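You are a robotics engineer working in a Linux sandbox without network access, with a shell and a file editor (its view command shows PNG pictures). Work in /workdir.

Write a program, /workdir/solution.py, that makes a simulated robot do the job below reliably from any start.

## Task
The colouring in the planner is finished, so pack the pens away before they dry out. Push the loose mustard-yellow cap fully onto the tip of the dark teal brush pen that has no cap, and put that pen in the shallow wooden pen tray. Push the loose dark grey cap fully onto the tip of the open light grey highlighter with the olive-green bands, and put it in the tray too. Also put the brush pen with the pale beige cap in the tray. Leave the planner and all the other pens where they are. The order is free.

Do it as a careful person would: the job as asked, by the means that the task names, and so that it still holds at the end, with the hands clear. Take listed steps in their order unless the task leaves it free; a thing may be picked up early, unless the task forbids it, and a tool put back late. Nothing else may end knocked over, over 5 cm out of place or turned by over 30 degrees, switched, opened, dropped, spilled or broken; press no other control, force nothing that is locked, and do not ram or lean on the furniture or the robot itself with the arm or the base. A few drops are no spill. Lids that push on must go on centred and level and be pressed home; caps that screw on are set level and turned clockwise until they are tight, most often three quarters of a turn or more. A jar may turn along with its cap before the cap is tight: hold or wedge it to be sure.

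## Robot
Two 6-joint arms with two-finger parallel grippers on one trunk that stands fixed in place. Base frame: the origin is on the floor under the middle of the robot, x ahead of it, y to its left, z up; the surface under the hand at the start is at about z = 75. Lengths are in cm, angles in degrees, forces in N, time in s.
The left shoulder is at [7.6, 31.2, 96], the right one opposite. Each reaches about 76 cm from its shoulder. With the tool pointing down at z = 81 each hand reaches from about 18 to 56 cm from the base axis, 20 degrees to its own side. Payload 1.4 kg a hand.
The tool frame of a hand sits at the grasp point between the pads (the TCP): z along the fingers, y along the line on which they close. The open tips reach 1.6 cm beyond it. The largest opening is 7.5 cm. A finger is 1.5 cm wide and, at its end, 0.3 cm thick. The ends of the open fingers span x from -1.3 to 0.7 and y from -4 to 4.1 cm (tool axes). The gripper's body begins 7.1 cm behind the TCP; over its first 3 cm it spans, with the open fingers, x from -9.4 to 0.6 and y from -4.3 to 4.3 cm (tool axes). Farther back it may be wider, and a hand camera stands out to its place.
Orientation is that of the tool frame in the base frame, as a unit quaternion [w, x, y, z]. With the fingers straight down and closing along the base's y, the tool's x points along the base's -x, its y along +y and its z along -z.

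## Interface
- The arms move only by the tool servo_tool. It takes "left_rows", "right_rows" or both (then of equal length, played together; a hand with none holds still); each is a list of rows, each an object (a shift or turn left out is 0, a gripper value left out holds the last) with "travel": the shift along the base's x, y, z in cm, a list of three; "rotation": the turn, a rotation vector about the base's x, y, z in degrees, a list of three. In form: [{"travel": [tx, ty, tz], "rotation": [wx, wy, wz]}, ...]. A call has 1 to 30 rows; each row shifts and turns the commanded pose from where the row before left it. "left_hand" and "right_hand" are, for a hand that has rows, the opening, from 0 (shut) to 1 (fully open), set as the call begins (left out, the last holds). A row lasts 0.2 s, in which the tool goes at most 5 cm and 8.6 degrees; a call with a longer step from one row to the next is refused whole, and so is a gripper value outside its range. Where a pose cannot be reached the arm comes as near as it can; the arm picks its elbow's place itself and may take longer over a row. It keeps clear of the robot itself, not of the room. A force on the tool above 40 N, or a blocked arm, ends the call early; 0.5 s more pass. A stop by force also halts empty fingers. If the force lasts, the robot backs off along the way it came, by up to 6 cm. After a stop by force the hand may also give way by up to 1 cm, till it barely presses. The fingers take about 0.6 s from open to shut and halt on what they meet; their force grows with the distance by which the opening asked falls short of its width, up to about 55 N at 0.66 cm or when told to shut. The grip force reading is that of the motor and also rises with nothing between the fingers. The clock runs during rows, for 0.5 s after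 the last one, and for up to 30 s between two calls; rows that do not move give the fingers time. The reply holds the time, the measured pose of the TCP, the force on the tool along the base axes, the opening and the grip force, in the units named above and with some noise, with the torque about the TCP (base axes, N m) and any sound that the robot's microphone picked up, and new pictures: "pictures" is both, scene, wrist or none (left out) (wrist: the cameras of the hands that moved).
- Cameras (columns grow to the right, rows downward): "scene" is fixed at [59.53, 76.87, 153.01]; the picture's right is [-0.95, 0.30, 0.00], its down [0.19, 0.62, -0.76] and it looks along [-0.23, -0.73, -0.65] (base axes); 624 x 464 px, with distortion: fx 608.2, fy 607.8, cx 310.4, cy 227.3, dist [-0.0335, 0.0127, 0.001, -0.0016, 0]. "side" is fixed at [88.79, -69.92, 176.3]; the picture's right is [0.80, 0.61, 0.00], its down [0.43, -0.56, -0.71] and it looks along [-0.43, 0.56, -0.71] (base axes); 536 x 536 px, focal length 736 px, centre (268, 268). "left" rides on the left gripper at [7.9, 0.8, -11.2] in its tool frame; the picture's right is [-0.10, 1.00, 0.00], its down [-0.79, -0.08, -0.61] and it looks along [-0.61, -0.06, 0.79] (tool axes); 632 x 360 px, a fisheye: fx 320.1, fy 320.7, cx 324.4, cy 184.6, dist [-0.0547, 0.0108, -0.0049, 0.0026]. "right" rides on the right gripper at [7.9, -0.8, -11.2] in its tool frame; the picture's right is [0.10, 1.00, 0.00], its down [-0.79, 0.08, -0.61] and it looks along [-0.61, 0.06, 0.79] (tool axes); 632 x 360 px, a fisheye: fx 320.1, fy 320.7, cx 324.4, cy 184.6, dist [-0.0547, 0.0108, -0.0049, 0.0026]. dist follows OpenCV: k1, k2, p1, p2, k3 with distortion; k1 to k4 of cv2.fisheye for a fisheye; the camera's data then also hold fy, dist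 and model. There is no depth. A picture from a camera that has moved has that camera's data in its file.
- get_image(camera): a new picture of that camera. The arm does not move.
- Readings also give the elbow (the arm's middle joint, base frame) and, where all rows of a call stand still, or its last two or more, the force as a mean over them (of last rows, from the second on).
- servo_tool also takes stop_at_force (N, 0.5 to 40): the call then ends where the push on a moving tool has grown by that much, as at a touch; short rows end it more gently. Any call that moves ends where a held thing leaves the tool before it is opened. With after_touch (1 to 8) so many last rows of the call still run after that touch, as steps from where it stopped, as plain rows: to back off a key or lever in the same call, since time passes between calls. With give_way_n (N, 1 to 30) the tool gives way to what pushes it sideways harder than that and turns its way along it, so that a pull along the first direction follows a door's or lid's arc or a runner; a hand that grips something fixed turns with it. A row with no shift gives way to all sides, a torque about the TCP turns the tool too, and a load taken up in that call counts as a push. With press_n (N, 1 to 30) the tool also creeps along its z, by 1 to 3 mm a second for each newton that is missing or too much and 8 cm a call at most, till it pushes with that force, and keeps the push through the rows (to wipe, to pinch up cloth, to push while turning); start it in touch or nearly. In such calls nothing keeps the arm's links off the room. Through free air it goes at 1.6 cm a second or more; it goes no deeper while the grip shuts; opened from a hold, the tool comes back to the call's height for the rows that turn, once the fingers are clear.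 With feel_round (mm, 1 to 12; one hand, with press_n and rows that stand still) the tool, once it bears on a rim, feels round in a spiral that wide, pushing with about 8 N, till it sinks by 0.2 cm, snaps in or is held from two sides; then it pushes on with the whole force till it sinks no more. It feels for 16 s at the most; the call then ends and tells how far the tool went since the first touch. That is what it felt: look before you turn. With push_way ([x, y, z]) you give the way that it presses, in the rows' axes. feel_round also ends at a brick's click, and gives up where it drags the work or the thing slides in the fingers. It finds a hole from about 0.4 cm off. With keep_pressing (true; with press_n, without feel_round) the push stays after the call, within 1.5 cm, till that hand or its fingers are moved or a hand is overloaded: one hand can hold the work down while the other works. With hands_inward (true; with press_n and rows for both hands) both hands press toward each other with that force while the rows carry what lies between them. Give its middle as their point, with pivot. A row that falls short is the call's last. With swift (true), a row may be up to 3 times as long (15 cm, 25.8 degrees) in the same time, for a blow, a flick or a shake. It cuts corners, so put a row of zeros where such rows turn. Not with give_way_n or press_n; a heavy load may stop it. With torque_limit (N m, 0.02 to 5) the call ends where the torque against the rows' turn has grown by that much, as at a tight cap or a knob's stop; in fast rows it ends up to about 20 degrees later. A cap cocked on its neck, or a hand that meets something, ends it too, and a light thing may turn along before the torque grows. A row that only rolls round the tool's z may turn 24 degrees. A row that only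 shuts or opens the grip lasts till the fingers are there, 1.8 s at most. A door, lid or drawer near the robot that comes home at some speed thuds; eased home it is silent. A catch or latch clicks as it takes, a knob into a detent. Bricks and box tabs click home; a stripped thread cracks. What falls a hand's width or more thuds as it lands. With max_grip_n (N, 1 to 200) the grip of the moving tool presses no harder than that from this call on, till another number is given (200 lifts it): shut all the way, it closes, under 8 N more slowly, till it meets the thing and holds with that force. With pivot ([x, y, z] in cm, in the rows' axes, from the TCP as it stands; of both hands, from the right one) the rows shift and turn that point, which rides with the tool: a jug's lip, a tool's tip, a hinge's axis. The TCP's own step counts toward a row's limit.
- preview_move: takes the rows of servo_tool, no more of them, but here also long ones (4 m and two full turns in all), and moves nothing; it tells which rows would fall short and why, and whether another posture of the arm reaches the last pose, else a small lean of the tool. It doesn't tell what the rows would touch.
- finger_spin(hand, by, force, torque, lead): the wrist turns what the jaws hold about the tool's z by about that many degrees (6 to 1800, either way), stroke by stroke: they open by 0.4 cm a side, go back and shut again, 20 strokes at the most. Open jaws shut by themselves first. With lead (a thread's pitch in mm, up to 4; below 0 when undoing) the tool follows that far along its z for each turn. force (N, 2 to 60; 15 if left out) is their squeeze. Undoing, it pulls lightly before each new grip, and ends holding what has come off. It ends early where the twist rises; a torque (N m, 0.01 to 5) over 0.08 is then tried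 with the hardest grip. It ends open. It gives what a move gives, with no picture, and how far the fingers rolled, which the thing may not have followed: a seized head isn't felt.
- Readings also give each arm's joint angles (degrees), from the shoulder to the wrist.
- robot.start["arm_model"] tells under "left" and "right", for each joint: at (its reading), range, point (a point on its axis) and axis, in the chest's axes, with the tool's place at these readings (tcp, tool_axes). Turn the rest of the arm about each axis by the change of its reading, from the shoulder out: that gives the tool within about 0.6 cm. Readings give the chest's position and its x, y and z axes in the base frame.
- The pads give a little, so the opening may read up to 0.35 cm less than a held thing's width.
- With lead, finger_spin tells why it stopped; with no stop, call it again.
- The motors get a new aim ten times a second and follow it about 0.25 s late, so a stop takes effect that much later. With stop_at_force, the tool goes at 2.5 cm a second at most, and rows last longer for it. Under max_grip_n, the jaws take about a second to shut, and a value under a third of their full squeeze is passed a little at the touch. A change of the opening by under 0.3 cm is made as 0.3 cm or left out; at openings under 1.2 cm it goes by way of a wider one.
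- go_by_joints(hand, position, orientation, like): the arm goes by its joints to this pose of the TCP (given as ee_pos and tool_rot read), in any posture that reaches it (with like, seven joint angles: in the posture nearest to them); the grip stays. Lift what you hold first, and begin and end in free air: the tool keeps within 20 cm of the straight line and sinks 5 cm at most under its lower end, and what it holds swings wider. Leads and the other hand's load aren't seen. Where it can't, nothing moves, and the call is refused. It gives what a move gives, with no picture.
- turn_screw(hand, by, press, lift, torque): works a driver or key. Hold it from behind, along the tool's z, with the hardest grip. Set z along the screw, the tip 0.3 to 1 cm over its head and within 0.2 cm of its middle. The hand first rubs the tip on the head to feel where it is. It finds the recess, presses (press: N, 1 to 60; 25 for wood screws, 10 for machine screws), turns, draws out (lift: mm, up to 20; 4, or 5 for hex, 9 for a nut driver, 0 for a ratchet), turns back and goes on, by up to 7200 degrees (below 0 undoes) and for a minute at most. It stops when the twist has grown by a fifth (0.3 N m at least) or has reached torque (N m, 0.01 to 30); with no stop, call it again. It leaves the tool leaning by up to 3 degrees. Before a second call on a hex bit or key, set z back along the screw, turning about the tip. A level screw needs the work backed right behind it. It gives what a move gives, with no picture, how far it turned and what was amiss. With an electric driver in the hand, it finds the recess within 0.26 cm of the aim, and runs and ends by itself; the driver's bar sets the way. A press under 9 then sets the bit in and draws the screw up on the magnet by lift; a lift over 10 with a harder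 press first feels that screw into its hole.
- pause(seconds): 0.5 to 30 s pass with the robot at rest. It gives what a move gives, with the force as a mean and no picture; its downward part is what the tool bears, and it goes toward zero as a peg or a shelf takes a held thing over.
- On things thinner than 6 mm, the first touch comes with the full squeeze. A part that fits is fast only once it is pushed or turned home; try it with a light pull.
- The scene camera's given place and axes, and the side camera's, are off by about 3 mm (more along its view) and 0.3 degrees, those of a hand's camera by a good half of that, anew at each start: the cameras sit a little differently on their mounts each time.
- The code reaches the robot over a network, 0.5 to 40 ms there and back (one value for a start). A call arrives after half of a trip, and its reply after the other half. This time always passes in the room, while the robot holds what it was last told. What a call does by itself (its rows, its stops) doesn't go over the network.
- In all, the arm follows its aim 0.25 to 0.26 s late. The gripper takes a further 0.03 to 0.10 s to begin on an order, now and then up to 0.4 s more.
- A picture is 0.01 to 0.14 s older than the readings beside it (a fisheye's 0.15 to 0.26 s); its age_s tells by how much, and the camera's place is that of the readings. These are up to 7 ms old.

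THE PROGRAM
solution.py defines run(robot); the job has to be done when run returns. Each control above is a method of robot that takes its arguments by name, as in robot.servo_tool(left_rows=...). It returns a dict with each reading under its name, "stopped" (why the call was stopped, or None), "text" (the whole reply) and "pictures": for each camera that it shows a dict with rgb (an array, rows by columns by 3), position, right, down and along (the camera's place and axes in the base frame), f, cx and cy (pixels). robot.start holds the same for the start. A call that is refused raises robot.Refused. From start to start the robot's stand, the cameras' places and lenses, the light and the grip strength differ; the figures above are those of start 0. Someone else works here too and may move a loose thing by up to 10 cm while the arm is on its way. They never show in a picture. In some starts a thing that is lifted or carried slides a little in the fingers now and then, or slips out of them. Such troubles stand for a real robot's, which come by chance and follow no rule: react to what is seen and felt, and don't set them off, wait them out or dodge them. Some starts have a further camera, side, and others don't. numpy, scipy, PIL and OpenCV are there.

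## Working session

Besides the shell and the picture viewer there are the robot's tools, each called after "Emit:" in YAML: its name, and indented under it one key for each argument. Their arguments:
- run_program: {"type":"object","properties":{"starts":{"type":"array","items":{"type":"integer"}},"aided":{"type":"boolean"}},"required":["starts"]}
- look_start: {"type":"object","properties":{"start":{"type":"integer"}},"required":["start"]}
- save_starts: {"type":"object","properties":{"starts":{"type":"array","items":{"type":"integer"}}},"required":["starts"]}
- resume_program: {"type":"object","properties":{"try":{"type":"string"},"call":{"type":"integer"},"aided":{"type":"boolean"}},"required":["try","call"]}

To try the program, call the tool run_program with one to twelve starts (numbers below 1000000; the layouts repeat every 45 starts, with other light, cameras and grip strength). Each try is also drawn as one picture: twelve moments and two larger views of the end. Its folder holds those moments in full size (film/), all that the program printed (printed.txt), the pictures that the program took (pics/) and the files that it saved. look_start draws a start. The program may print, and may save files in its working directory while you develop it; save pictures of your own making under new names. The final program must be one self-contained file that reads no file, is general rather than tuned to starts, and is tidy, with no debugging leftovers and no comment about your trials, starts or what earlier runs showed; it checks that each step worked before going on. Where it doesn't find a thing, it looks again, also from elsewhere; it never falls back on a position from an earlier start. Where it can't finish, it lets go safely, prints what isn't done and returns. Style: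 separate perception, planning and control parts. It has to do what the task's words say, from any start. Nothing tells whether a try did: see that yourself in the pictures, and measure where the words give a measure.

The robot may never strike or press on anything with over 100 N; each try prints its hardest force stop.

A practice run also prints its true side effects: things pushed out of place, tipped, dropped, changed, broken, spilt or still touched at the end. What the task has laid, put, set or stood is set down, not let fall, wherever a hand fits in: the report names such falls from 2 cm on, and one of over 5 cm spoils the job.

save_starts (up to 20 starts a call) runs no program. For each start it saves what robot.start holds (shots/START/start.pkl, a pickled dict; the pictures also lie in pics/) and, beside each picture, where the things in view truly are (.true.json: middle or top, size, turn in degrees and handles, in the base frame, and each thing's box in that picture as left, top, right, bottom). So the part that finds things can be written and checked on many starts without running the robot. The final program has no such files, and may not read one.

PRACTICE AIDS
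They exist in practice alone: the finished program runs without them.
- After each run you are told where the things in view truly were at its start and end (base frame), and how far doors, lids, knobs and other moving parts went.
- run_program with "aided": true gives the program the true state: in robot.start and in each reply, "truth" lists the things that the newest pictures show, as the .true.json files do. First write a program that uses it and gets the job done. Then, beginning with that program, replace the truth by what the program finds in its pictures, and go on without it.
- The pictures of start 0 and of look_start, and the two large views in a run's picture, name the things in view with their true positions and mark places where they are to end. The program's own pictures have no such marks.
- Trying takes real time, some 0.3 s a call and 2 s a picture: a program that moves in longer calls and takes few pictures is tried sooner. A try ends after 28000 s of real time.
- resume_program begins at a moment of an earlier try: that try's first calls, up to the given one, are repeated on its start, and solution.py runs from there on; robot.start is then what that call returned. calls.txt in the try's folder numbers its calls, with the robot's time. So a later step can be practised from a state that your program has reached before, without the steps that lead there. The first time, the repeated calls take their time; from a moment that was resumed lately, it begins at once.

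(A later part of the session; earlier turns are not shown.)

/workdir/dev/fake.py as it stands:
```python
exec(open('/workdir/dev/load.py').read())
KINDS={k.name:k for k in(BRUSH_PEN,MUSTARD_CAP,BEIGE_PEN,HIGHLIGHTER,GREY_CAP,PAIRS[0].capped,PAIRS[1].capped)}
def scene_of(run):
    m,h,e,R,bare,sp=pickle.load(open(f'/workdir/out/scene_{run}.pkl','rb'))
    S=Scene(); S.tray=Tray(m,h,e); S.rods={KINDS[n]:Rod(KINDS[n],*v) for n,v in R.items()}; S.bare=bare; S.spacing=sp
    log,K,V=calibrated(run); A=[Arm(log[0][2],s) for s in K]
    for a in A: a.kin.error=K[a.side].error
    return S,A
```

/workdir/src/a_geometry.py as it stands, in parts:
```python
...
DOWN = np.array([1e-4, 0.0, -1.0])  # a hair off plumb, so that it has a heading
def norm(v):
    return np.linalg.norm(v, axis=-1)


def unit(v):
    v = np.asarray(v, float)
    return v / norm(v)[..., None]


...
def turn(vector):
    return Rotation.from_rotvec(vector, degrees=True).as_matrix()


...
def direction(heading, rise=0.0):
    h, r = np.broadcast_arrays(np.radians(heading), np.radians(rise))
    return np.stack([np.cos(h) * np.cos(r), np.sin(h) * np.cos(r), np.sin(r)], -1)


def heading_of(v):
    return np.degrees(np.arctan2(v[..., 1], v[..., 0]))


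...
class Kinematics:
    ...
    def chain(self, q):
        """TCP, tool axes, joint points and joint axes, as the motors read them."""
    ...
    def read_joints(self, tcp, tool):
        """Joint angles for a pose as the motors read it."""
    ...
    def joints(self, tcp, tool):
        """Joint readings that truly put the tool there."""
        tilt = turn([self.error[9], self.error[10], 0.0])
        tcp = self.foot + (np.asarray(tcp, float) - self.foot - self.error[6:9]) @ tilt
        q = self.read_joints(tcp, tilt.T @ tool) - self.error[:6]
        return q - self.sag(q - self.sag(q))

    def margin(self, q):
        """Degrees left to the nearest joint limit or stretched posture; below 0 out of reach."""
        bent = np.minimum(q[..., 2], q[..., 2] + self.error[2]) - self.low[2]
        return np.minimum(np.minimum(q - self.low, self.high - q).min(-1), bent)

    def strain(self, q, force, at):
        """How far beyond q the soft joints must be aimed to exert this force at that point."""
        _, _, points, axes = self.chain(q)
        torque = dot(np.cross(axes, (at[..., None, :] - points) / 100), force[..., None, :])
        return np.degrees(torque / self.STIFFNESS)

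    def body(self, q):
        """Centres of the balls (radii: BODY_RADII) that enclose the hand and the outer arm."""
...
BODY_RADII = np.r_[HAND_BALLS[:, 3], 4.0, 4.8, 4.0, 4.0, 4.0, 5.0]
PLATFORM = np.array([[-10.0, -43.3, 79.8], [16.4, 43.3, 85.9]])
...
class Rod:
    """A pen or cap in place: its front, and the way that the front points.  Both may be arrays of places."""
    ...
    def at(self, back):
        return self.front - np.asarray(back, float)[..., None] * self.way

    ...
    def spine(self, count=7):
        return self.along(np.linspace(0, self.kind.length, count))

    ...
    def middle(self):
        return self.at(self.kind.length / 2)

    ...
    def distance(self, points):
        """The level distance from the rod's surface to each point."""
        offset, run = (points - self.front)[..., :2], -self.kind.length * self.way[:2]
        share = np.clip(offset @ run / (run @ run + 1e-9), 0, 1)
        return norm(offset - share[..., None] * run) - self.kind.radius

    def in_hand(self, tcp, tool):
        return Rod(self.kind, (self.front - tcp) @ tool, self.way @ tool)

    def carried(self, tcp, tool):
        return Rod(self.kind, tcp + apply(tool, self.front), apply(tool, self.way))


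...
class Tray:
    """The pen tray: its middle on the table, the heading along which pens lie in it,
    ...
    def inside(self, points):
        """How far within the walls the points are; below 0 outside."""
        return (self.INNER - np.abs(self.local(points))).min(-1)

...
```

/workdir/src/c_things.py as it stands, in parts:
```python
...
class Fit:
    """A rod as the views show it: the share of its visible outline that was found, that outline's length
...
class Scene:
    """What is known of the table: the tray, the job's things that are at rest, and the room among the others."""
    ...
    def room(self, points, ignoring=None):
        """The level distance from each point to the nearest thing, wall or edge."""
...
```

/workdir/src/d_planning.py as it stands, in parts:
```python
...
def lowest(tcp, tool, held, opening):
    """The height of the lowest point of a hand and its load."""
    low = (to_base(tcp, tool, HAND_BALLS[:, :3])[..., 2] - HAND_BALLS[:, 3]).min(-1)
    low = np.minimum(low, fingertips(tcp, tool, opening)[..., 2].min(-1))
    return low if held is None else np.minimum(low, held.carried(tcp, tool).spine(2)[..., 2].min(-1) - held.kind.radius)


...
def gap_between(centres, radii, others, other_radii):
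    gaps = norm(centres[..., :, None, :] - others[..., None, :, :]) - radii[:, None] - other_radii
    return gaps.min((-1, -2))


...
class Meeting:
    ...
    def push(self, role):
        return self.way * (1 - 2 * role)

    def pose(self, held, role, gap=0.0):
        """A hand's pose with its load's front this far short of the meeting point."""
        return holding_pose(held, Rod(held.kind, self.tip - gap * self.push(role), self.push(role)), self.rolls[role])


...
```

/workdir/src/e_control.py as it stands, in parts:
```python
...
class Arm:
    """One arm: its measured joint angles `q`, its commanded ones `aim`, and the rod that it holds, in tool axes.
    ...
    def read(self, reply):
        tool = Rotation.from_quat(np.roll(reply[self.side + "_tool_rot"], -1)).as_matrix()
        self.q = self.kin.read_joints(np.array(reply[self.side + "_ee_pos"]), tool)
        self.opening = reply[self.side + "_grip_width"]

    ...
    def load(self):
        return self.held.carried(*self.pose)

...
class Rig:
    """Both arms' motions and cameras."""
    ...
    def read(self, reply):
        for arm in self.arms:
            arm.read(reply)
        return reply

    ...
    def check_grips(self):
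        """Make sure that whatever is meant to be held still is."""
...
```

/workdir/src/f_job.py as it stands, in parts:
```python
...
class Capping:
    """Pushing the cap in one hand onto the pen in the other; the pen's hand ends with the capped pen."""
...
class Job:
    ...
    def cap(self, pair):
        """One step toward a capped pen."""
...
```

```bash
cd /workdir; cat > dev/dry.py <<'EOF'
# dry run: ideal arms, stubbed vision.  dry.py layout [seed with disturbances]
exec(open('/workdir/dev/fake.py').read())
from types import SimpleNamespace as NS
RUNS=('010_start0','010_start5','010_start6','010_start7')
class World:
    Refused=RuntimeError
    def __init__(s,layout,seed):
        run=RUNS[layout]; fn=f'/workdir/out/start_{run}.pkl'
        if not os.path.exists(fn): pickle.dump({k:v for k,v in pickle.load(open(f'/workdir/runs/{run}/log.pkl','rb'))[0][2].items() if k!='pictures'},open(fn,'wb'))
        s.start=pickle.load(open(fn,'rb')); m,h,e,R,s.bare,sp=pickle.load(open(f'/workdir/out/scene_{run}.pkl','rb'))
        s.tray=Tray(m,h,e); s.rods={KINDS[n]:Rod(KINDS[n],*v) for n,v in R.items()}; s.arms={k:Arm(s.start,k) for k in('left','right')}
        s.calls=0; s.rng=np.random.default_rng(seed); s.seed=seed; s.worst={}; s.moves=1 if seed else 0; s.slips=2 if seed else 0
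        s.cmd={k:a.kin.chain(a.q)[:2] for k,a in s.arms.items()}
    def note(s,k,v):
        if v<s.worst.get(k,(99,))[0]: s.worst[k]=(round(float(v),2),s.calls)
    def servo_tool(s,**k):
        s.calls+=1; o=dict(stopped=None,text='')
        for side,a in s.arms.items():
            if side+'_hand' in k:
                want=k[side+'_hand']*7.5
                if a.held and want>1.3:
                    r=a.load; z=75+0.5*(s.tray.inside(r.middle)>0)
                    if r.kind.name in('grey cap','mustard cap') and s.snapped: pass
                    else: s.rods[r.kind]=Rod(r.kind,np.r_[r.front[:2],z],DOWN) if r.standing else Rod(r.kind,np.r_[r.front[:2],z+r.kind.radius],unit(r.way*[1,1,0]))
                    a.held=None; s.snapped=False
                if want==0 and not a.held:
                    for kind,r in list(s.rods.items()):
                        if r.distance(a.pose[0]+a.pose[1][:,2])<0.3: a.held=s.rods.pop(kind).in_hand(*a.pose); a.held=JOB.lasthold.held if JOB.lasthold.held.kind is kind else a.held
                a.opening=max(want,2*a.held.kind.radius if a.held else 0)
            tcp,tool=s.cmd[side]
            for r in k.get(side+'_rows',[]):
                assert norm(np.array(r.get('travel',[0,0,0.])))<5 and norm(np.array(r.get('rotation',[0,0,0.])))<8.6
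                if r:
                    tcp=tcp+np.array(r['travel']); tool=turn(r['rotation'])@tool; a.q=a.kin.read_joints(tcp,tool)
                    b=a.kin.body(a.q); o2=s.arms['left' if side=='right' else 'right']
                    s.note('plat',(norm(np.maximum(np.maximum(PLATFORM[0]-b,b-PLATFORM[1]),0))-BODY_RADII).min())
                    s.note('arms',gap_between(b[3:],BODY_RADII[3:],o2.kin.body(o2.q)[3:],BODY_RADII[3:])); s.note('margin',a.kin.margin(a.q)); s.note('low',lowest(*a.pose,a.held,a.opening)-75)
            s.cmd[side]=tcp,tool
            if a.held and s.slips and len(k.get(side+'_rows',[]))>8 and s.rng.random()<0.06:
                r=a.load; way=unit(r.way*[1,1,0]); r=Rod(r.kind,np.r_[r.front[:2],75+r.kind.radius],way)
                if JOB.scene.room(r.spine(),r.kind).min()>1:
                    print('   SLIP',r.kind.name,r.middle); s.rods[r.kind]=r; a.held=None; a.opening=0; s.slips-=1; o['stopped']='left the tool'
            o[side+'_ee_pos']=tcp; o[side+'_tool_rot']=np.roll(Rotation.from_matrix(tool).as_quat(),1); o[side+'_grip_width']=a.opening
        return o
    snapped=False
DRAG=np.zeros(6)
def look(s,*arms): W.calls+=1; s.check_grips(); return [NS(tcp=a.pose[0],tool=a.pose[1],arm=a,hide_balls=lambda *x:0) for a in arms]
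Rig.look=look
calibrate=lambda v:1000
def TableMap(views): return NS(views=views,find_tray=lambda:Tray(W.tray.middle,W.tray.heading,W.tray.edge),find=lambda k,t:(W.rods.get(k),1.0*(k in W.rods)),shows=lambda r:True,seen=np.ones_like(W.bare),bare=W.bare)
def recognise(rod,views):
    t=W.rods.get(rod.kind)
    return (t,1.0) if t is not None and norm(t.middle-rod.middle)<1.2 else (rod,0.0)
Scene.settled=lambda s,r,v:r
fit_held=lambda h,v:Fit(h.carried(v.tcp,v.tool),1,np.array([2.]),2)
fit_facing=lambda h,v,o,c:Fit(h.carried(v.tcp,v.tool),1,np.array([2.,2]),0)
find_rim=lambda v,g,*a:(Tray(g.middle,g.heading),1); is_bare=lambda v,p:True
def press(s,rest,f):
    W.calls+=1
    if f>=14 and not W.snapped:
        s.rig.heard.append('snap'); W.snapped=True; a=W.arms[s.pen_arm.side]; a.held=Rod(s.pair.capped,a.held.at(s.pair.depth-s.pair.cap.length),a.held.way)
Capping.press=press
def pre(cls,name,f):
    g=getattr(cls,name); setattr(cls,name,lambda *a,**k:(f(*a,**k),g(*a,**k))[1])
def on_take(s,h):
    JOB.lasthold=h; r=s.scene.rods[h.held.kind]; print(W.calls,'take',h.held.kind.name,h.arm.side,f'back {h.held.pad_place:.1f}',h.held.way,'at',r.middle)
    if W.moves and W.rng.random()<0.3:
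        for _ in range(50):
            d=direction(W.rng.uniform(0,360))*W.rng.uniform(4,10); m=Rod(r.kind,r.front+d,r.way)
            if s.scene.room(m.spine(),r.kind).min()>1.5 and m.middle[0]<r.middle[0]+3: W.rods[r.kind]=m; W.moves-=1; print('   MOVED',d); break
pre(Handling,'take',on_take)
pre(Handling,'put',lambda s,a,p:print(W.calls,'put',a.side,p.middle,heading_of(p.way).round()))
pre(Capping,'carry_out',lambda s:print(W.calls,'meet',s.pen_arm.side,s.meeting.tip,heading_of(s.meeting.way).round(),s.meeting.way[2].round(2),np.array(s.meeting.rolls),[np.abs(a.kin.strain(a.kin.joints(*s.meeting.pose(a.held,r)),15*s.meeting.push(r),s.meeting.tip)).max().round() for r,a in enumerate(s.arms)]))
pre(Job,'work',lambda s:globals().__setitem__('JOB',s))
for spec in sys.argv[1:]:
    lay,seed=(list(map(int,spec.split(':')))+[0])[:2]; W=World(lay,seed); t=time.time(); print('== layout',lay,'seed',seed); run(W); print('calls',W.calls,W.worst,'cpu',round(time.time()-t))
EOF
python3 dev/dry.py 0 1 > out/d0.txt 2>&1 & python3 dev/dry.py 2 3 > out/d1.txt 2>&1; wait; cat out/d0.txt out/d1.txt
```

```text
== layout 0 seed 0
30 take open highlighter right back 4.3 [1. 0. 0.] at [ 38.54 -22.86  75.59]
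39 put right [38.   -6.   76.05] 180.0
49 take grey cap right back 2.9 [0.64 0.   0.77] at [ 44.64 -30.92  76.85]
58 take open highlighter left back 4.3 [1. 0. 0.] at [37.99 -6.02 76.05]
68 meet left [34. 27. 82.] -60.0 0.26 [-20. -70.] [np.float64(15.0), np.float64(7.0)]
92 put left [37.8  -6.9  76.05] -180.0
104 take mustard cap left back 4.0 [-1. -0. -0.] at [42.63 28.25 75.59]
113 put left [34.   18.   75.61] -20.0
123 take open brush pen left back 12.6 [-0.98 -0.    0.21] at [54.17 21.17 75.55]
132 put left [46.  26.  75.5] 80.0
142 take mustard cap right back 4.0 [1. 0. 0.] at [33.99 18.   75.61]
153 take open brush pen left back 4.9 [1. 0. 0.] at [45.99 26.   75.5 ]
163 meet left [ 40. -21.  82.] 75.0 -0.26 [-70.   0.] [np.float64(12.0), np.float64(15.0)]
187 put left [37.8  -4.15 76.  ] -180.0
198 take beige-capped pen left back 13.4 [-0.91 -0.    0.41] at [63.12 15.83 75.61]
207 put left [37.8  -9.66 76.  ] 0.0
All three pens lie capped in the tray.
calls 247 {'plat': (1.12, 215), 'arms': (5.02, 187), 'margin': (3.32, 1), 'low': (-0.66, 150)} cpu 15
== layout 1 seed 0
30 take open highlighter right back 8.7 [1. 0. 0.] at [ 34.04 -27.56  75.63]
39 put right [32.   16.   75.55] 140.0
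49 take grey cap right back 2.9 [0.64 0.   0.77] at [ 40.22 -35.54  76.82]
59 take open highlighter left back 4.3 [1. 0. 0.] at [32.01 15.99 75.55]
69 meet left [31. 24. 82.] -45.0 0.26 [-40. -50.] [np.float64(15.0), np.float64(7.0)]
93 put left [ 33.19 -11.65  76.05] 180.0
105 take mustard cap left back 2.4 [-1. -0. -0.] at [37.63 23.53 75.59]
114 put left [32.   14.   75.61] -20.0
124 take open brush pen left back 12.5 [-1. -0. -0.] at [49.16 16.57 75.55]
133 put left [42.  22.  75.5] 80.0
143 take mustard cap right back 4.0 [1. 0. 0.] at [32.   13.99 75.61]
153 take open brush pen left back 4.9 [1. 0. 0.] at [42.   21.99 75.5 ]
164 meet left [ 40. -30.  82.] -120.0 -0.26 [70. 20.] [np.float64(15.0), np.float64(15.0)]
189 put left [33.19 -8.92 76.  ] 180.0
200 take beige-capped pen left back 6.1 [-0.84 -0.    0.54] at [58.11 11.39 75.58]
209 put left [ 33.19 -14.38  76.  ] -0.0
All three pens lie capped in the tray.
calls 249 {'plat': (1.55, 226), 'arms': (5.59, 167), 'margin': (8.01, 2), 'low': (-0.56, 46)} cpu 18
== layout 2 seed 0
30 take open highlighter right back 8.7 [1. 0. 0.] at [ 28.79 -22.87  75.61]
39 put right [ 28.   -22.    75.55] -140.0
49 take grey cap right back 2.9 [0.64 0.   0.77] at [ 34.86 -30.89  76.81]
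58 take open highlighter left back 4.3 [0.98 0.   0.21] at [ 28.   -22.    75.55]
69 meet left [43. 15. 82.] -75.0 0.26 [-20. -70.] [np.float64(14.0), np.float64(7.0)]
92 put left [28.01 -6.9  76.05] 179.0
103 take mustard cap left back 2.4 [-1. -0. -0.] at [32.96 28.18 75.57]
112 put left [36.   32.   75.61] -80.0
122 take open brush pen left back 4.9 [-1. -0. -0.] at [44.37 21.09 75.54]
131 put left [28.  20.  75.5] -20.0
141 take mustard cap left back 4.0 [1. 0. 0.] at [36.   32.   75.61]
151 take open brush pen right back 4.9 [1. 0. 0.] at [28.  20.  75.5]
162 meet right [40. 27. 82.] 120.0 -0.26 [-70. -20.] [np.float64(15.0), np.float64(15.0)]
187 put right [28.04 -4.15 76.  ] 179.0
198 take beige-capped pen left back 13.2 [-1. -0. -0.] at [53.39 15.76 75.58]
208 put left [27.98 -9.66 76.  ] -1.0
All three pens lie capped in the tray.
calls 248 {'plat': (0.47, 214), 'arms': (6.36, 165), 'margin': (2.58, 2), 'low': (-0.69, 159)} cpu 17
== layout 3 seed 0
30 take open highlighter right back 6.2 [1. 0. 0.] at [ 33.77 -23.27  75.61]
39 put right [34.   -8.   76.05] 180.0
49 take grey cap right back 2.9 [0.64 0.   0.77] at [ 39.92 -31.31  76.84]
58 take open highlighter left back 4.3 [1. 0. 0.] at [34.01 -8.   76.05]
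68 meet left [34. 24. 82.] -60.0 0.26 [-20. -70.] [np.float64(15.0), np.float64(7.0)]
91 put left [32.97 -7.3  76.05] -180.0
102 take mustard cap left back 4.0 [-1. -0. -0.] at [37.68 27.87 75.6 ]
111 put left [34.   18.   75.61] -20.0
121 take open brush pen left back 12.5 [-1. -0. -0.] at [49.2  20.83 75.57]
130 put left [44.  26.  75.5] -100.0
140 take mustard cap right back 4.0 [1. 0. 0.] at [34.   18.   75.61]
151 take open brush pen left back 4.9 [1. 0. 0.] at [44.  26.  75.5]
161 meet left [ 37. -30.  82.] -135.0 -0.26 [60. 30.] [np.float64(15.0), np.float64(15.0)]
185 put left [32.97 -4.55 76.  ] -180.0
196 take beige-capped pen left back 6.0 [-0.91 -0.    0.41] at [58.22 15.55 75.64]
205 put left [ 32.97 -10.06  76.  ] 0.0
All three pens lie capped in the tray.
calls 245 {'plat': (1.55, 222), 'arms': (5.36, 163), 'margin': (9.68, 1), 'low': (-0.67, 148)} cpu 18
```

Emit:
run_program:
  starts: [0,1,2,3,8,9]
  aided: true

```text
start 0: the program ran to its end; ended at 701 s after 316 calls; force stops 0; side effects: none; picture: runs/015_start0/film.png
truly, at the start (base frame, cm): ochre brush pen middle [54.0, 21.0, 75.5], turned -90.0 degrees; pen tray top [38.0, 0.0, 75.5], turned -90.0 degrees; olive highlighter middle [38.8, -23.0, 75.5], turned -90.0 degrees; sand brush pen middle [62.4, 16.0, 75.5], turned -114.0 degrees; brick brush pen middle [37.5, -1.7, 76.0], turned -90.0 degrees; mist brush pen middle [37.7, 0.3, 76.0], turned -90.0 degrees; cocoa brush pen middle [37.6, 2.4, 76.0], turned -90.0 degrees; pen tray middle [38.0, 0.0, 75.8], turned -90.0 degrees; sky brush pen middle [37.5, 4.4, 76.0], turned -90.0 degrees; plum brush pen middle [37.7, 6.5, 76.0], turned -90.0 degrees; coral brush pen middle [37.6, 8.5, 76.0], turned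 -90.0 degrees; brick pen cap middle [45.0, -1.7, 76.1], turned -90.0 degrees; mist pen cap middle [45.2, 0.3, 76.1], turned -90.0 degrees; moss brush pen middle [37.5, 10.6, 76.0], turned -90.0 degrees; cocoa pen cap middle [45.1, 2.4, 76.1], turned -90.0 degrees; swatch card middle [56.0, 45.0, 75.0], its own corners [[51.6, 49.7, 75.0], [53.1, 39.3, 75.0], [60.4, 40.3, 75.0], [58.9, 50.7, 75.0]], 100% lying open
truly, at the end (base frame, cm): ochre brush pen middle [37.8, 20.0, 75.5], turned 68.0 degrees; pen tray top [38.0, 0.0, 75.5], turned -90.0 degrees; olive highlighter middle [38.7, -7.3, 76.1], turned -90.0 degrees; sand brush pen middle [62.4, 16.0, 75.5], turned -114.0 degrees; ochre pen cap middle [27.1, -44.9, 75.6], turned 80.0 degrees; eraser middle [53.0, -52.0, 75.6], turned -70.0 degrees; swatch card middle [56.0, 45.0, 75.0], its own corners [[51.6, 49.7, 75.0], [53.1, 39.3, 75.0], [60.4, 40.3, 75.0], [58.9, 50.7, 75.0]], 100% lying open; moss brush pen middle [37.5, 10.6, 76.0], turned -90.0 degrees; coral brush pen middle [37.6, 8.5, 76.0], turned -90.0 degrees; moss pen cap middle [45.0, 10.6, 76.1], turned -90.0 degrees; misspelt label middle [54.5, -69.0, 75.0], turned -66.0 degrees; olive highlighter cap middle [33.1, -7.4, 76.0], turned 90.0 degrees; plum brush pen middle [37.7, 6.5, 76.0], turned -90.0 degrees; coral pen cap middle [45.1, 8.5, 76.1], turned -90.0 degrees; ink pad lid middle [69.9, 45.0, 76.4], turned to -0.0 degrees (shut 0.0, open 175.0); rose brush pen middle [66.7, -31.7, 75.5], turned 154.0 degrees
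truly, parts that move: label printer's power key slides from 0 (shut) to 2 (open) mm: -0 at the start, -0 to -0 on the way, -0 at the end; ink pad lid turns from 0 (shut) to 175 (open) degrees: -0 at the start, -0 to -0 on the way, -0 at the end; binder clip lever turns from 0 (shut) to 67 (open) degrees: 32.9 at the start, 32.9 to 32.9 on the way, 32.9 at the end
Trouble: a move was cut short: out of reach.
Trouble: the mustard cap does not go over the tip.
Trouble: a move was cut short: stopped in row 4 (left hand): the arm was blocked; the commanded pose is now the measured one.
Trouble: the right hand fell short.
Trouble: the left hand fell short.
Trouble: the left hand fell short.
Trouble: the left hand fell short.
Trouble: the left hand fell short.
Trouble: the left hand fell short.
Trouble: the left hand fell short.
Trouble: the left hand fell short.
Trouble: the left hand fell short.
Trouble: the left hand fell short.
Trouble: the left hand fell short.
Trouble: the left hand fell short.
Trouble: the left hand fell short.
Trouble: the right hand fell short.
Not done: the mustard cap is not on its pen; the capped brush pen is not seen in the tray; the beige-capped pen is not seen in the tray.
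[316 t701] end cpu 37

start 1: the program ran to its end; ended at 1078 s after 498 calls; force stops 0; side effects: none; picture: runs/015_start1/film.png
truly, at the start (base frame, cm): ochre brush pen middle [49.0, 16.0, 75.5], turned -90.0 degrees; pen tray top [33.0, -5.0, 75.5], turned -90.0 degrees; olive highlighter middle [33.8, -28.0, 75.5], turned -90.0 degrees; sand brush pen middle [57.4, 11.0, 75.5], turned -114.0 degrees; olive highlighter cap middle [40.0, -35.9, 76.8], turned -90.0 degrees; brick brush pen middle [32.4, -6.7, 76.0], turned -90.0 degrees; brick pen cap middle [40.0, -6.7, 76.1], turned -90.0 degrees; mist brush pen middle [32.6, -4.7, 76.0], turned -90.0 degrees; pen tray middle [33.0, -5.0, 75.8], turned -90.0 degrees; mist pen cap middle [40.2, -4.7, 76.1], turned -90.0 degrees; cocoa brush pen middle [32.5, -2.6, 76.0], turned -90.0 degrees; cocoa pen cap middle [40.1, -2.6, 76.1], turned -90.0 degrees; bookmark ribbon middle [51.9, -13.9, 75.1], its own corners [[55.2, -13.4, 75.6], [55.0, -12.6, 75.6], [48.6, -14.4, 75.0], [48.9, -15.2, 75.0]], 100% lying open; sky brush pen middle [32.5, -0.6, 76.0], turned -90.0 degrees; sky pen cap middle [40.0, -0.6, 76.1], turned -90.0 degrees; plum brush pen middle [32.7, 1.5, 76.0], turned -90.0 degrees
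truly, at the end (base frame, cm): ochre brush pen middle [41.8, 17.6, 75.5], turned 110.0 degrees; pen tray top [33.0, -5.0, 75.5], turned -90.0 degrees; olive highlighter middle [34.1, -12.2, 76.1], turned -88.0 degrees; sand brush pen middle [57.4, 11.0, 75.5], turned -114.0 degrees; ochre pen cap middle [30.3, -41.1, 75.6], turned 82.0 degrees; swatch card middle [51.0, 40.0, 75.0], its own corners [[46.6, 44.7, 75.0], [48.1, 34.3, 75.0], [55.4, 35.3, 75.0], [53.9, 45.7, 75.0]], 100% lying open; eraser middle [48.0, -57.0, 75.6], turned -70.0 degrees; olive highlighter cap middle [28.4, -12.2, 76.1], turned -88.0 degrees; rose brush pen middle [61.7, -36.7, 75.5], turned 154.0 degrees; ink pad lid middle [64.9, 40.0, 76.4], turned to -0.0 degrees (shut 0.0, open 175.0); bookmark ribbon middle [51.9, -13.9, 75.1], its own corners [[55.2, -13.4, 75.6], [55.0, -12.6, 75.6], [48.6, -14.4, 75.0], [48.9, -15.2, 75.0]], 100% lying open; brick brush pen middle [32.4, -6.7, 76.0], turned -90.0 degrees; sepia ink pad middle [65.0, 40.0, 75.6], turned -90.0 degrees; rose pen cap middle [65.1, -29.9, 75.6], turned 154.0 degrees; brick pen cap middle [40.0, -6.7, 76.1], turned -90.0 degrees; moss brush pen middle [32.5, 5.6, 76.0], turned -90.0 degrees
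truly, parts that move: binder clip lever turns from 0 (shut) to 67 (open) degrees: 32.9 at the start, 32.9 to 32.9 on the way, 32.9 at the end; ink pad lid turns from 0 (shut) to 175 (open) degrees: -0 at the start, -0 to -0 on the way, -0 at the end; binder clip lever turns from 0 (shut) to 68 (open) degrees: 31.4 at the start, 31.4 to 31.4 on the way, 31.4 at the end
Trouble: the grey cap does not line up with its pen.
Trouble: the grey cap does not go over the tip.
Trouble: a move was cut short: stopped in row 4 (left hand): the arm was blocked; the commanded pose is now the measured one.
Trouble: a move was cut short: stopped in row 5 (left hand): the arm was blocked; the commanded pose is now the measured one.
Trouble: the mustard cap does not go over the tip.
Trouble: the mustard cap does not go down.
Trouble: the mustard cap does not go down.
Trouble: the mustard cap does not go down.
Trouble: the mustard cap does not go down.
Trouble: the mustard cap does not go down.
Trouble: the mustard cap does not go down.
Not done: the mustard cap is not on its pen; the capped brush pen is not seen in the tray; the beige-capped pen is not seen in the tray.
[498 t1078] end cpu 55

start 2: the program ran to its end; ended at 598 s after 278 calls; force stops 0; side effects: none; picture: runs/015_start2/film.png
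truly, at the start (base frame, cm): ochre brush pen middle [44.0, 21.0, 75.5], turned -90.0 degrees; pen tray top [28.0, 0.0, 75.5], turned -90.0 degrees; olive highlighter middle [28.8, -23.0, 75.5], turned -90.0 degrees; sand brush pen middle [52.4, 16.0, 75.5], turned -114.0 degrees; brick brush pen middle [27.5, -1.7, 76.0], turned -90.0 degrees; brick pen cap middle [35.0, -1.7, 76.1], turned -90.0 degrees; mist brush pen middle [27.7, 0.3, 76.0], turned -90.0 degrees; mist pen cap middle [35.2, 0.3, 76.1], turned -90.0 degrees; pen tray middle [28.0, 0.0, 75.8], turned -90.0 degrees; moss pen cap middle [35.0, 10.6, 76.1], turned -90.0 degrees; moss brush pen middle [27.5, 10.6, 76.0], turned -90.0 degrees; coral pen cap middle [35.1, 8.5, 76.1], turned -90.0 degrees; cocoa brush pen middle [27.6, 2.4, 76.0], turned -90.0 degrees; cocoa pen cap middle [35.1, 2.4, 76.1], turned -90.0 degrees; coral brush pen middle [27.6, 8.5, 76.0], turned -90.0 degrees; plum pen cap middle [35.2, 6.5, 76.1], turned -90.0 degrees
truly, at the end (base frame, cm): ochre brush pen middle [28.7, -9.8, 76.1], turned 90.0 degrees; pen tray top [28.0, 0.0, 75.5], turned -90.0 degrees; olive highlighter middle [28.8, -7.0, 76.1], turned -89.0 degrees; sand brush pen middle [27.3, -4.4, 76.0], turned -90.0 degrees; swatch card middle [46.0, 45.0, 75.0], its own corners [[41.6, 49.7, 75.0], [43.1, 39.3, 75.0], [50.4, 40.3, 75.0], [48.9, 50.7, 75.0]], 100% lying open; eraser middle [43.0, -52.0, 75.6], turned -70.0 degrees; rose brush pen middle [56.7, -31.7, 75.5], turned 154.0 degrees; ink pad lid middle [59.9, 45.0, 76.4], turned to -0.0 degrees (shut 0.0, open 175.0); sepia ink pad middle [60.0, 45.0, 75.6], turned -90.0 degrees; misspelt label middle [44.5, -69.0, 75.0], turned -66.0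 degrees; moss pen cap middle [35.0, 10.6, 76.1], turned -90.0 degrees; moss brush pen middle [27.5, 10.6, 76.0], turned -90.0 degrees; label printer's power key middle [51.6, -68.4, 78.8], slid to -0.0 (shut 0.0, open 0.2); ochre pen cap middle [21.2, -9.8, 76.1], turned -91.0 degrees; coral pen cap middle [35.1, 8.5, 76.1], turned -90.0 degrees; coral brush pen middle [27.6, 8.5, 76.0], turned -90.0 degrees
truly, parts that move: binder clip lever turns from 0 (shut) to 67 (open) degrees: 32.9 at the start, 32.9 to 32.9 on the way, 32.9 at the end; ink pad lid turns from 0 (shut) to 175 (open) degrees: -0 at the start, -0 to -0 on the way, -0 at the end; label printer's power key slides from 0 (shut) to 2 (open) mm: -0 at the start, -0 to -0 on the way, -0 at the end; binder clip lever turns from 0 (shut) to 68 (open) degrees: 31.4 at the start, 31.4 to 31.4 on the way, 31.4 at the end; planner cover turns from 0 (shut) to 180 (open) degrees: 177.9 at the start, 177.9 to 177.9 on the way, 177.9 at the end
All three pens lie capped in the tray.
[278 t598] end cpu 38

start 3: the program ran to its end; ended at 743 s after 327 calls; force stops 0; side effects: none; picture: runs/015_start3/film.png
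truly, at the start (base frame, cm): ochre brush pen middle [49.0, 21.0, 75.5], turned -90.0 degrees; pen tray top [33.0, 0.0, 75.5], turned -90.0 degrees; olive highlighter middle [33.8, -23.0, 75.5], turned -90.0 degrees; sand brush pen middle [57.4, 16.0, 75.5], turned -114.0 degrees; brick brush pen middle [32.5, -1.7, 76.0], turned -90.0 degrees; mist brush pen middle [32.7, 0.3, 76.0], turned -90.0 degrees; pen tray middle [33.0, 0.0, 75.8], turned -90.0 degrees; brick pen cap middle [40.0, -1.7, 76.1], turned -90.0 degrees; cocoa brush pen middle [32.6, 2.4, 76.0], turned -90.0 degrees; mist pen cap middle [40.2, 0.3, 76.1], turned -90.0 degrees; sky brush pen middle [32.5, 4.4, 76.0], turned -90.0 degrees; cocoa pen cap middle [40.1, 2.4, 76.1], turned -90.0 degrees; plum brush pen middle [32.7, 6.5, 76.0], turned -90.0 degrees; sky pen cap middle [40.0, 4.4, 76.1], turned -90.0 degrees; olive highlighter cap middle [40.0, -30.9, 76.8], turned -90.0 degrees; coral brush pen middle [32.6, 8.5, 76.0], turned -90.0 degrees
truly, at the end (base frame, cm): ochre brush pen middle [35.9, 38.2, 75.5], turned 170.0 degrees; pen tray top [33.0, 0.0, 75.5], turned -90.0 degrees; olive highlighter middle [34.0, -7.2, 76.1], turned -89.0 degrees; sand brush pen middle [32.7, -4.9, 76.0], turned -90.0 degrees; eraser middle [48.0, -52.0, 75.6], turned -70.0 degrees; swatch card middle [51.0, 45.0, 75.0], its own corners [[46.6, 49.7, 75.0], [48.1, 39.3, 75.0], [55.4, 40.3, 75.0], [53.9, 50.7, 75.0]], 100% lying open; ochre pen cap middle [44.9, -24.6, 75.6], turned 149.0 degrees; moss brush pen middle [32.4, 10.6, 76.0], turned -90.0 degrees; moss pen cap middle [40.0, 10.6, 76.1], turned -90.0 degrees; rose brush pen middle [61.7, -31.7, 75.5], turned 154.0 degrees; coral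 brush pen middle [32.5, 8.6, 76.0], turned -90.0 degrees; ink pad lid middle [64.9, 45.0, 76.4], turned to -0.0 degrees (shut 0.0, open 175.0); misspelt label middle [49.5, -69.0, 75.0], turned -66.0 degrees; sepia ink pad middle [65.0, 45.0, 75.6], turned -90.0 degrees; coral pen cap middle [40.1, 8.6, 76.1], turned -90.0 degrees; olive highlighter cap middle [28.3, -7.3, 76.1], turned 91.0 degrees
truly, parts that move: label printer's power key slides from 0 (shut) to 2 (open) mm: -0 at the start, -0 to -0 on the way, -0 at the end; print key slides from 0 (shut) to 2 (open) mm: -0 at the start, -0 to -0 on the way, -0 at the end; binder clip lever turns from 0 (shut) to 67 (open) degrees: 32.9 at the start, 32.2 to 32.9 on the way, 32.4 at the end; ink pad lid turns from 0 (shut) to 175 (open) degrees: -0 at the start, -0 to -0 on the way, -0 at the end; binder clip lever turns from 0 (shut) to 68 (open) degrees: 31.4 at the start, 31.4 to 31.4 on the way, 31.4 at the end; planner cover turns from 0 (shut) to 180 (open) degrees: 177.9 at the start, 177.9 to 177.9 on the way, 177.9 at the end
Trouble: a move was cut short: stopped in row 15 (right hand): the held thing left the tool; the commanded pose is now the measured one.
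Trouble: a move was cut short: out of reach.
Trouble: a move was cut short: stopped in row 22 (right hand): the held thing left the tool; the commanded pose is now the measured one.
Trouble: a move was cut short: out of reach.
Not done: the mustard cap is not on its pen; the capped brush pen is not seen in the tray.
[327 t743] end cpu 43

start 8: the program ran to its end; ended at 974 s after 434 calls; force stops 0; side effects: none; picture: runs/015_start8/film.png
truly, at the start (base frame, cm): ochre brush pen middle [54.0, 21.0, 75.5], turned -90.0 degrees; pen tray top [38.0, 0.0, 75.5], turned -90.0 degrees; olive highlighter middle [38.8, -23.0, 75.5], turned -90.0 degrees; sand brush pen middle [62.4, 16.0, 75.5], turned -114.0 degrees; brick brush pen middle [37.5, -1.7, 76.0], turned -90.0 degrees; mist brush pen middle [37.7, 0.3, 76.0], turned -90.0 degrees; pen tray middle [38.0, 0.0, 75.8], turned -90.0 degrees; cocoa brush pen middle [37.6, 2.4, 76.0], turned -90.0 degrees; sky brush pen middle [37.5, 4.4, 76.0], turned -90.0 degrees; brick pen cap middle [45.0, -1.7, 76.1], turned -90.0 degrees; mist pen cap middle [45.2, 0.3, 76.1], turned -90.0 degrees; plum brush pen middle [37.7, 6.5, 76.0], turned -90.0 degrees; cocoa pen cap middle [45.1, 2.4, 76.1], turned -90.0 degrees; olive highlighter cap middle [45.0, -30.9, 76.8], turned -90.0 degrees; coral brush pen middle [37.6, 8.5, 76.0], turned -90.0 degrees; sky pen cap middle [45.0, 4.4, 76.1], turned -90.0 degrees
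truly, at the end (base frame, cm): ochre brush pen middle [40.5, 38.7, 75.6], turned 149.0 degrees; pen tray top [38.0, 0.0, 75.5], turned -90.0 degrees; olive highlighter middle [38.8, -7.4, 76.1], turned -90.0 degrees; sand brush pen middle [37.5, -4.5, 76.0], turned -90.0 degrees; ochre pen cap middle [36.7, 32.2, 75.6], turned 149.0 degrees; eraser middle [53.0, -52.0, 75.6], turned -70.0 degrees; swatch card middle [56.0, 45.0, 75.0], its own corners [[51.6, 49.7, 75.0], [53.1, 39.3, 75.0], [60.4, 40.3, 75.0], [58.9, 50.7, 75.0]], 100% lying open; moss brush pen middle [37.5, 10.6, 76.0], turned -90.0 degrees; olive highlighter cap middle [33.2, -7.5, 76.1], turned 90.0 degrees; coral brush pen middle [37.6, 8.5, 76.0], turned -90.0 degrees; moss pen cap middle [45.0, 10.6, 76.1], turned -90.0 degrees; plum brush pen middle [37.7, 6.5, 76.0], turned -90.0 degrees; coral pen cap middle [45.1, 8.5, 76.1], turned -90.0 degrees; rose brush pen middle [66.7, -31.7, 75.5], turned 154.0 degrees; misspelt label middle [54.5, -69.0, 75.0], turned -66.0 degrees; sky brush pen middle [37.5, 4.4, 76.0], turned -90.0 degrees
truly, parts that move: label printer's power key slides from 0 (shut) to 2 (open) mm: -0 at the start, -0 to -0 on the way, -0 at the end; ink pad lid turns from 0 (shut) to 175 (open) degrees: -0 at the start, -0 to -0 on the way, -0 at the end; binder clip lever turns from 0 (shut) to 67 (open) degrees: 32.9 at the start, 32.9 to 32.9 on the way, 32.9 at the end; planner cover turns from 0 (shut) to 180 (open) degrees: 177.9 at the start, 177.9 to 177.9 on the way, 177.9 at the end
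Trouble: the grey cap does not line up with its pen.
Trouble: a move was cut short: stopped in row 4 (right hand): the arm was blocked; the commanded pose is now the measured one.
Trouble: the left hand fell short.
Trouble: the left hand fell short.
Trouble: the left hand fell short.
Trouble: the left hand fell short.
Trouble: a move was cut short: out of reach.
Not done: the capped brush pen is not seen in the tray.
[434 t974] end cpu 47

start 9: the program ran to its end; ended at 1000 s after 460 calls; force stops 0; side effects: pen sand/cap was pushed out of place; pen sand/cap came off; picture: runs/015_start9/film.png
truly, at the start (base frame, cm): ochre brush pen middle [49.0, 16.0, 75.5], turned -90.0 degrees; pen tray top [33.0, -5.0, 75.5], turned -90.0 degrees; olive highlighter middle [33.8, -28.0, 75.5], turned -90.0 degrees; sand brush pen middle [57.4, 11.0, 75.5], turned -114.0 degrees; moss brush pen middle [32.5, 5.6, 76.0], turned -90.0 degrees; coral brush pen middle [32.6, 3.5, 76.0], turned -90.0 degrees; plum brush pen middle [32.7, 1.5, 76.0], turned -90.0 degrees; moss pen cap middle [40.0, 5.6, 76.1], turned -90.0 degrees; olive highlighter cap middle [40.0, -35.9, 76.8], turned -90.0 degrees; ochre pen cap middle [37.6, 23.0, 75.6], turned -90.0 degrees; brick brush pen middle [32.4, -6.7, 76.0], turned -90.0 degrees; sky brush pen middle [32.5, -0.6, 76.0], turned -90.0 degrees; coral pen cap middle [40.1, 3.5, 76.1], turned -90.0 degrees; brick pen cap middle [40.0, -6.7, 76.1], turned -90.0 degrees; mist brush pen middle [32.6, -4.7, 76.0], turned -90.0 degrees; plum pen cap middle [40.2, 1.5, 76.1], turned -90.0 degrees
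truly, at the end (base frame, cm): ochre brush pen middle [32.1, -9.5, 76.1], turned -89.0 degrees; pen tray top [33.0, -5.0, 75.5], turned -90.0 degrees; olive highlighter middle [34.1, -12.2, 76.1], turned -89.0 degrees; sand brush pen middle [39.8, 28.9, 75.5], turned -170.0 degrees; sand pen cap middle [35.6, 41.5, 75.6], turned 109.0 degrees; swatch card middle [51.0, 40.0, 75.0], its own corners [[46.6, 44.7, 75.0], [48.1, 34.3, 75.0], [55.4, 35.3, 75.0], [53.9, 45.7, 75.0]], 100% lying open; olive highlighter cap middle [28.5, -12.5, 76.1], turned 91.0 degrees; rose brush pen middle [61.7, -36.7, 75.5], turned 154.0 degrees; shopping card middle [59.0, 58.0, 75.0], its own corners [[55.8, 63.5, 75.0], [54.9, 53.1, 75.0], [62.2, 52.4, 75.0], [63.2, 62.9, 75.0]], 100% lying open; ochre pen cap middle [39.7, -9.4, 76.1], turned 90.0 degrees; ink pad lid middle [64.9, 40.0, 76.4], turned to -0.0 degrees (shut 0.0, open 175.0); sepia ink pad middle [65.0, 40.0, 75.6], turned -90.0 degrees; brick brush pen middle [32.5, -6.7, 76.0], turned -90.0 degrees; bookmark ribbon middle [51.9, -13.9, 75.1], its own corners [[55.2, -13.4, 75.6], [55.0, -12.6, 75.6], [48.6, -14.4, 75.0], [48.9, -15.2, 75.0]], 100% lying open; moss brush pen middle [32.5, 5.6, 76.0], turned -90.0 degrees; brick pen cap middle [40.0, -6.7, 76.1], turned -90.0 degrees
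truly, parts that move: binder clip lever turns from 0 (shut) to 67 (open) degrees: 32.9 at the start, 32.1 to 32.9 on the way, 32.4 at the end; ink pad lid turns from 0 (shut) to 175 (open) degrees: -0 at the start, -0 to -0 on the way, -0 at the end; planner cover turns from 0 (shut) to 180 (open) degrees: 177.9 at the start, 177.9 to 177.9 on the way, 177.9 at the end; binder clip lever turns from 0 (shut) to 68 (open) degrees: 31.4 at the start, 31.4 to 31.4 on the way, 31.4 at the end
Trouble: the grey cap does not line up with its pen.
Trouble: a move was cut short: out of reach.
Trouble: a move was cut short: out of reach.
Trouble: the tray does not show where it was.
Trouble: the tray does not show where it was.
Trouble: the tray does not show where it was.
Not done: the beige-capped pen is not seen in the tray.
[460 t1000] end cpu 44
```

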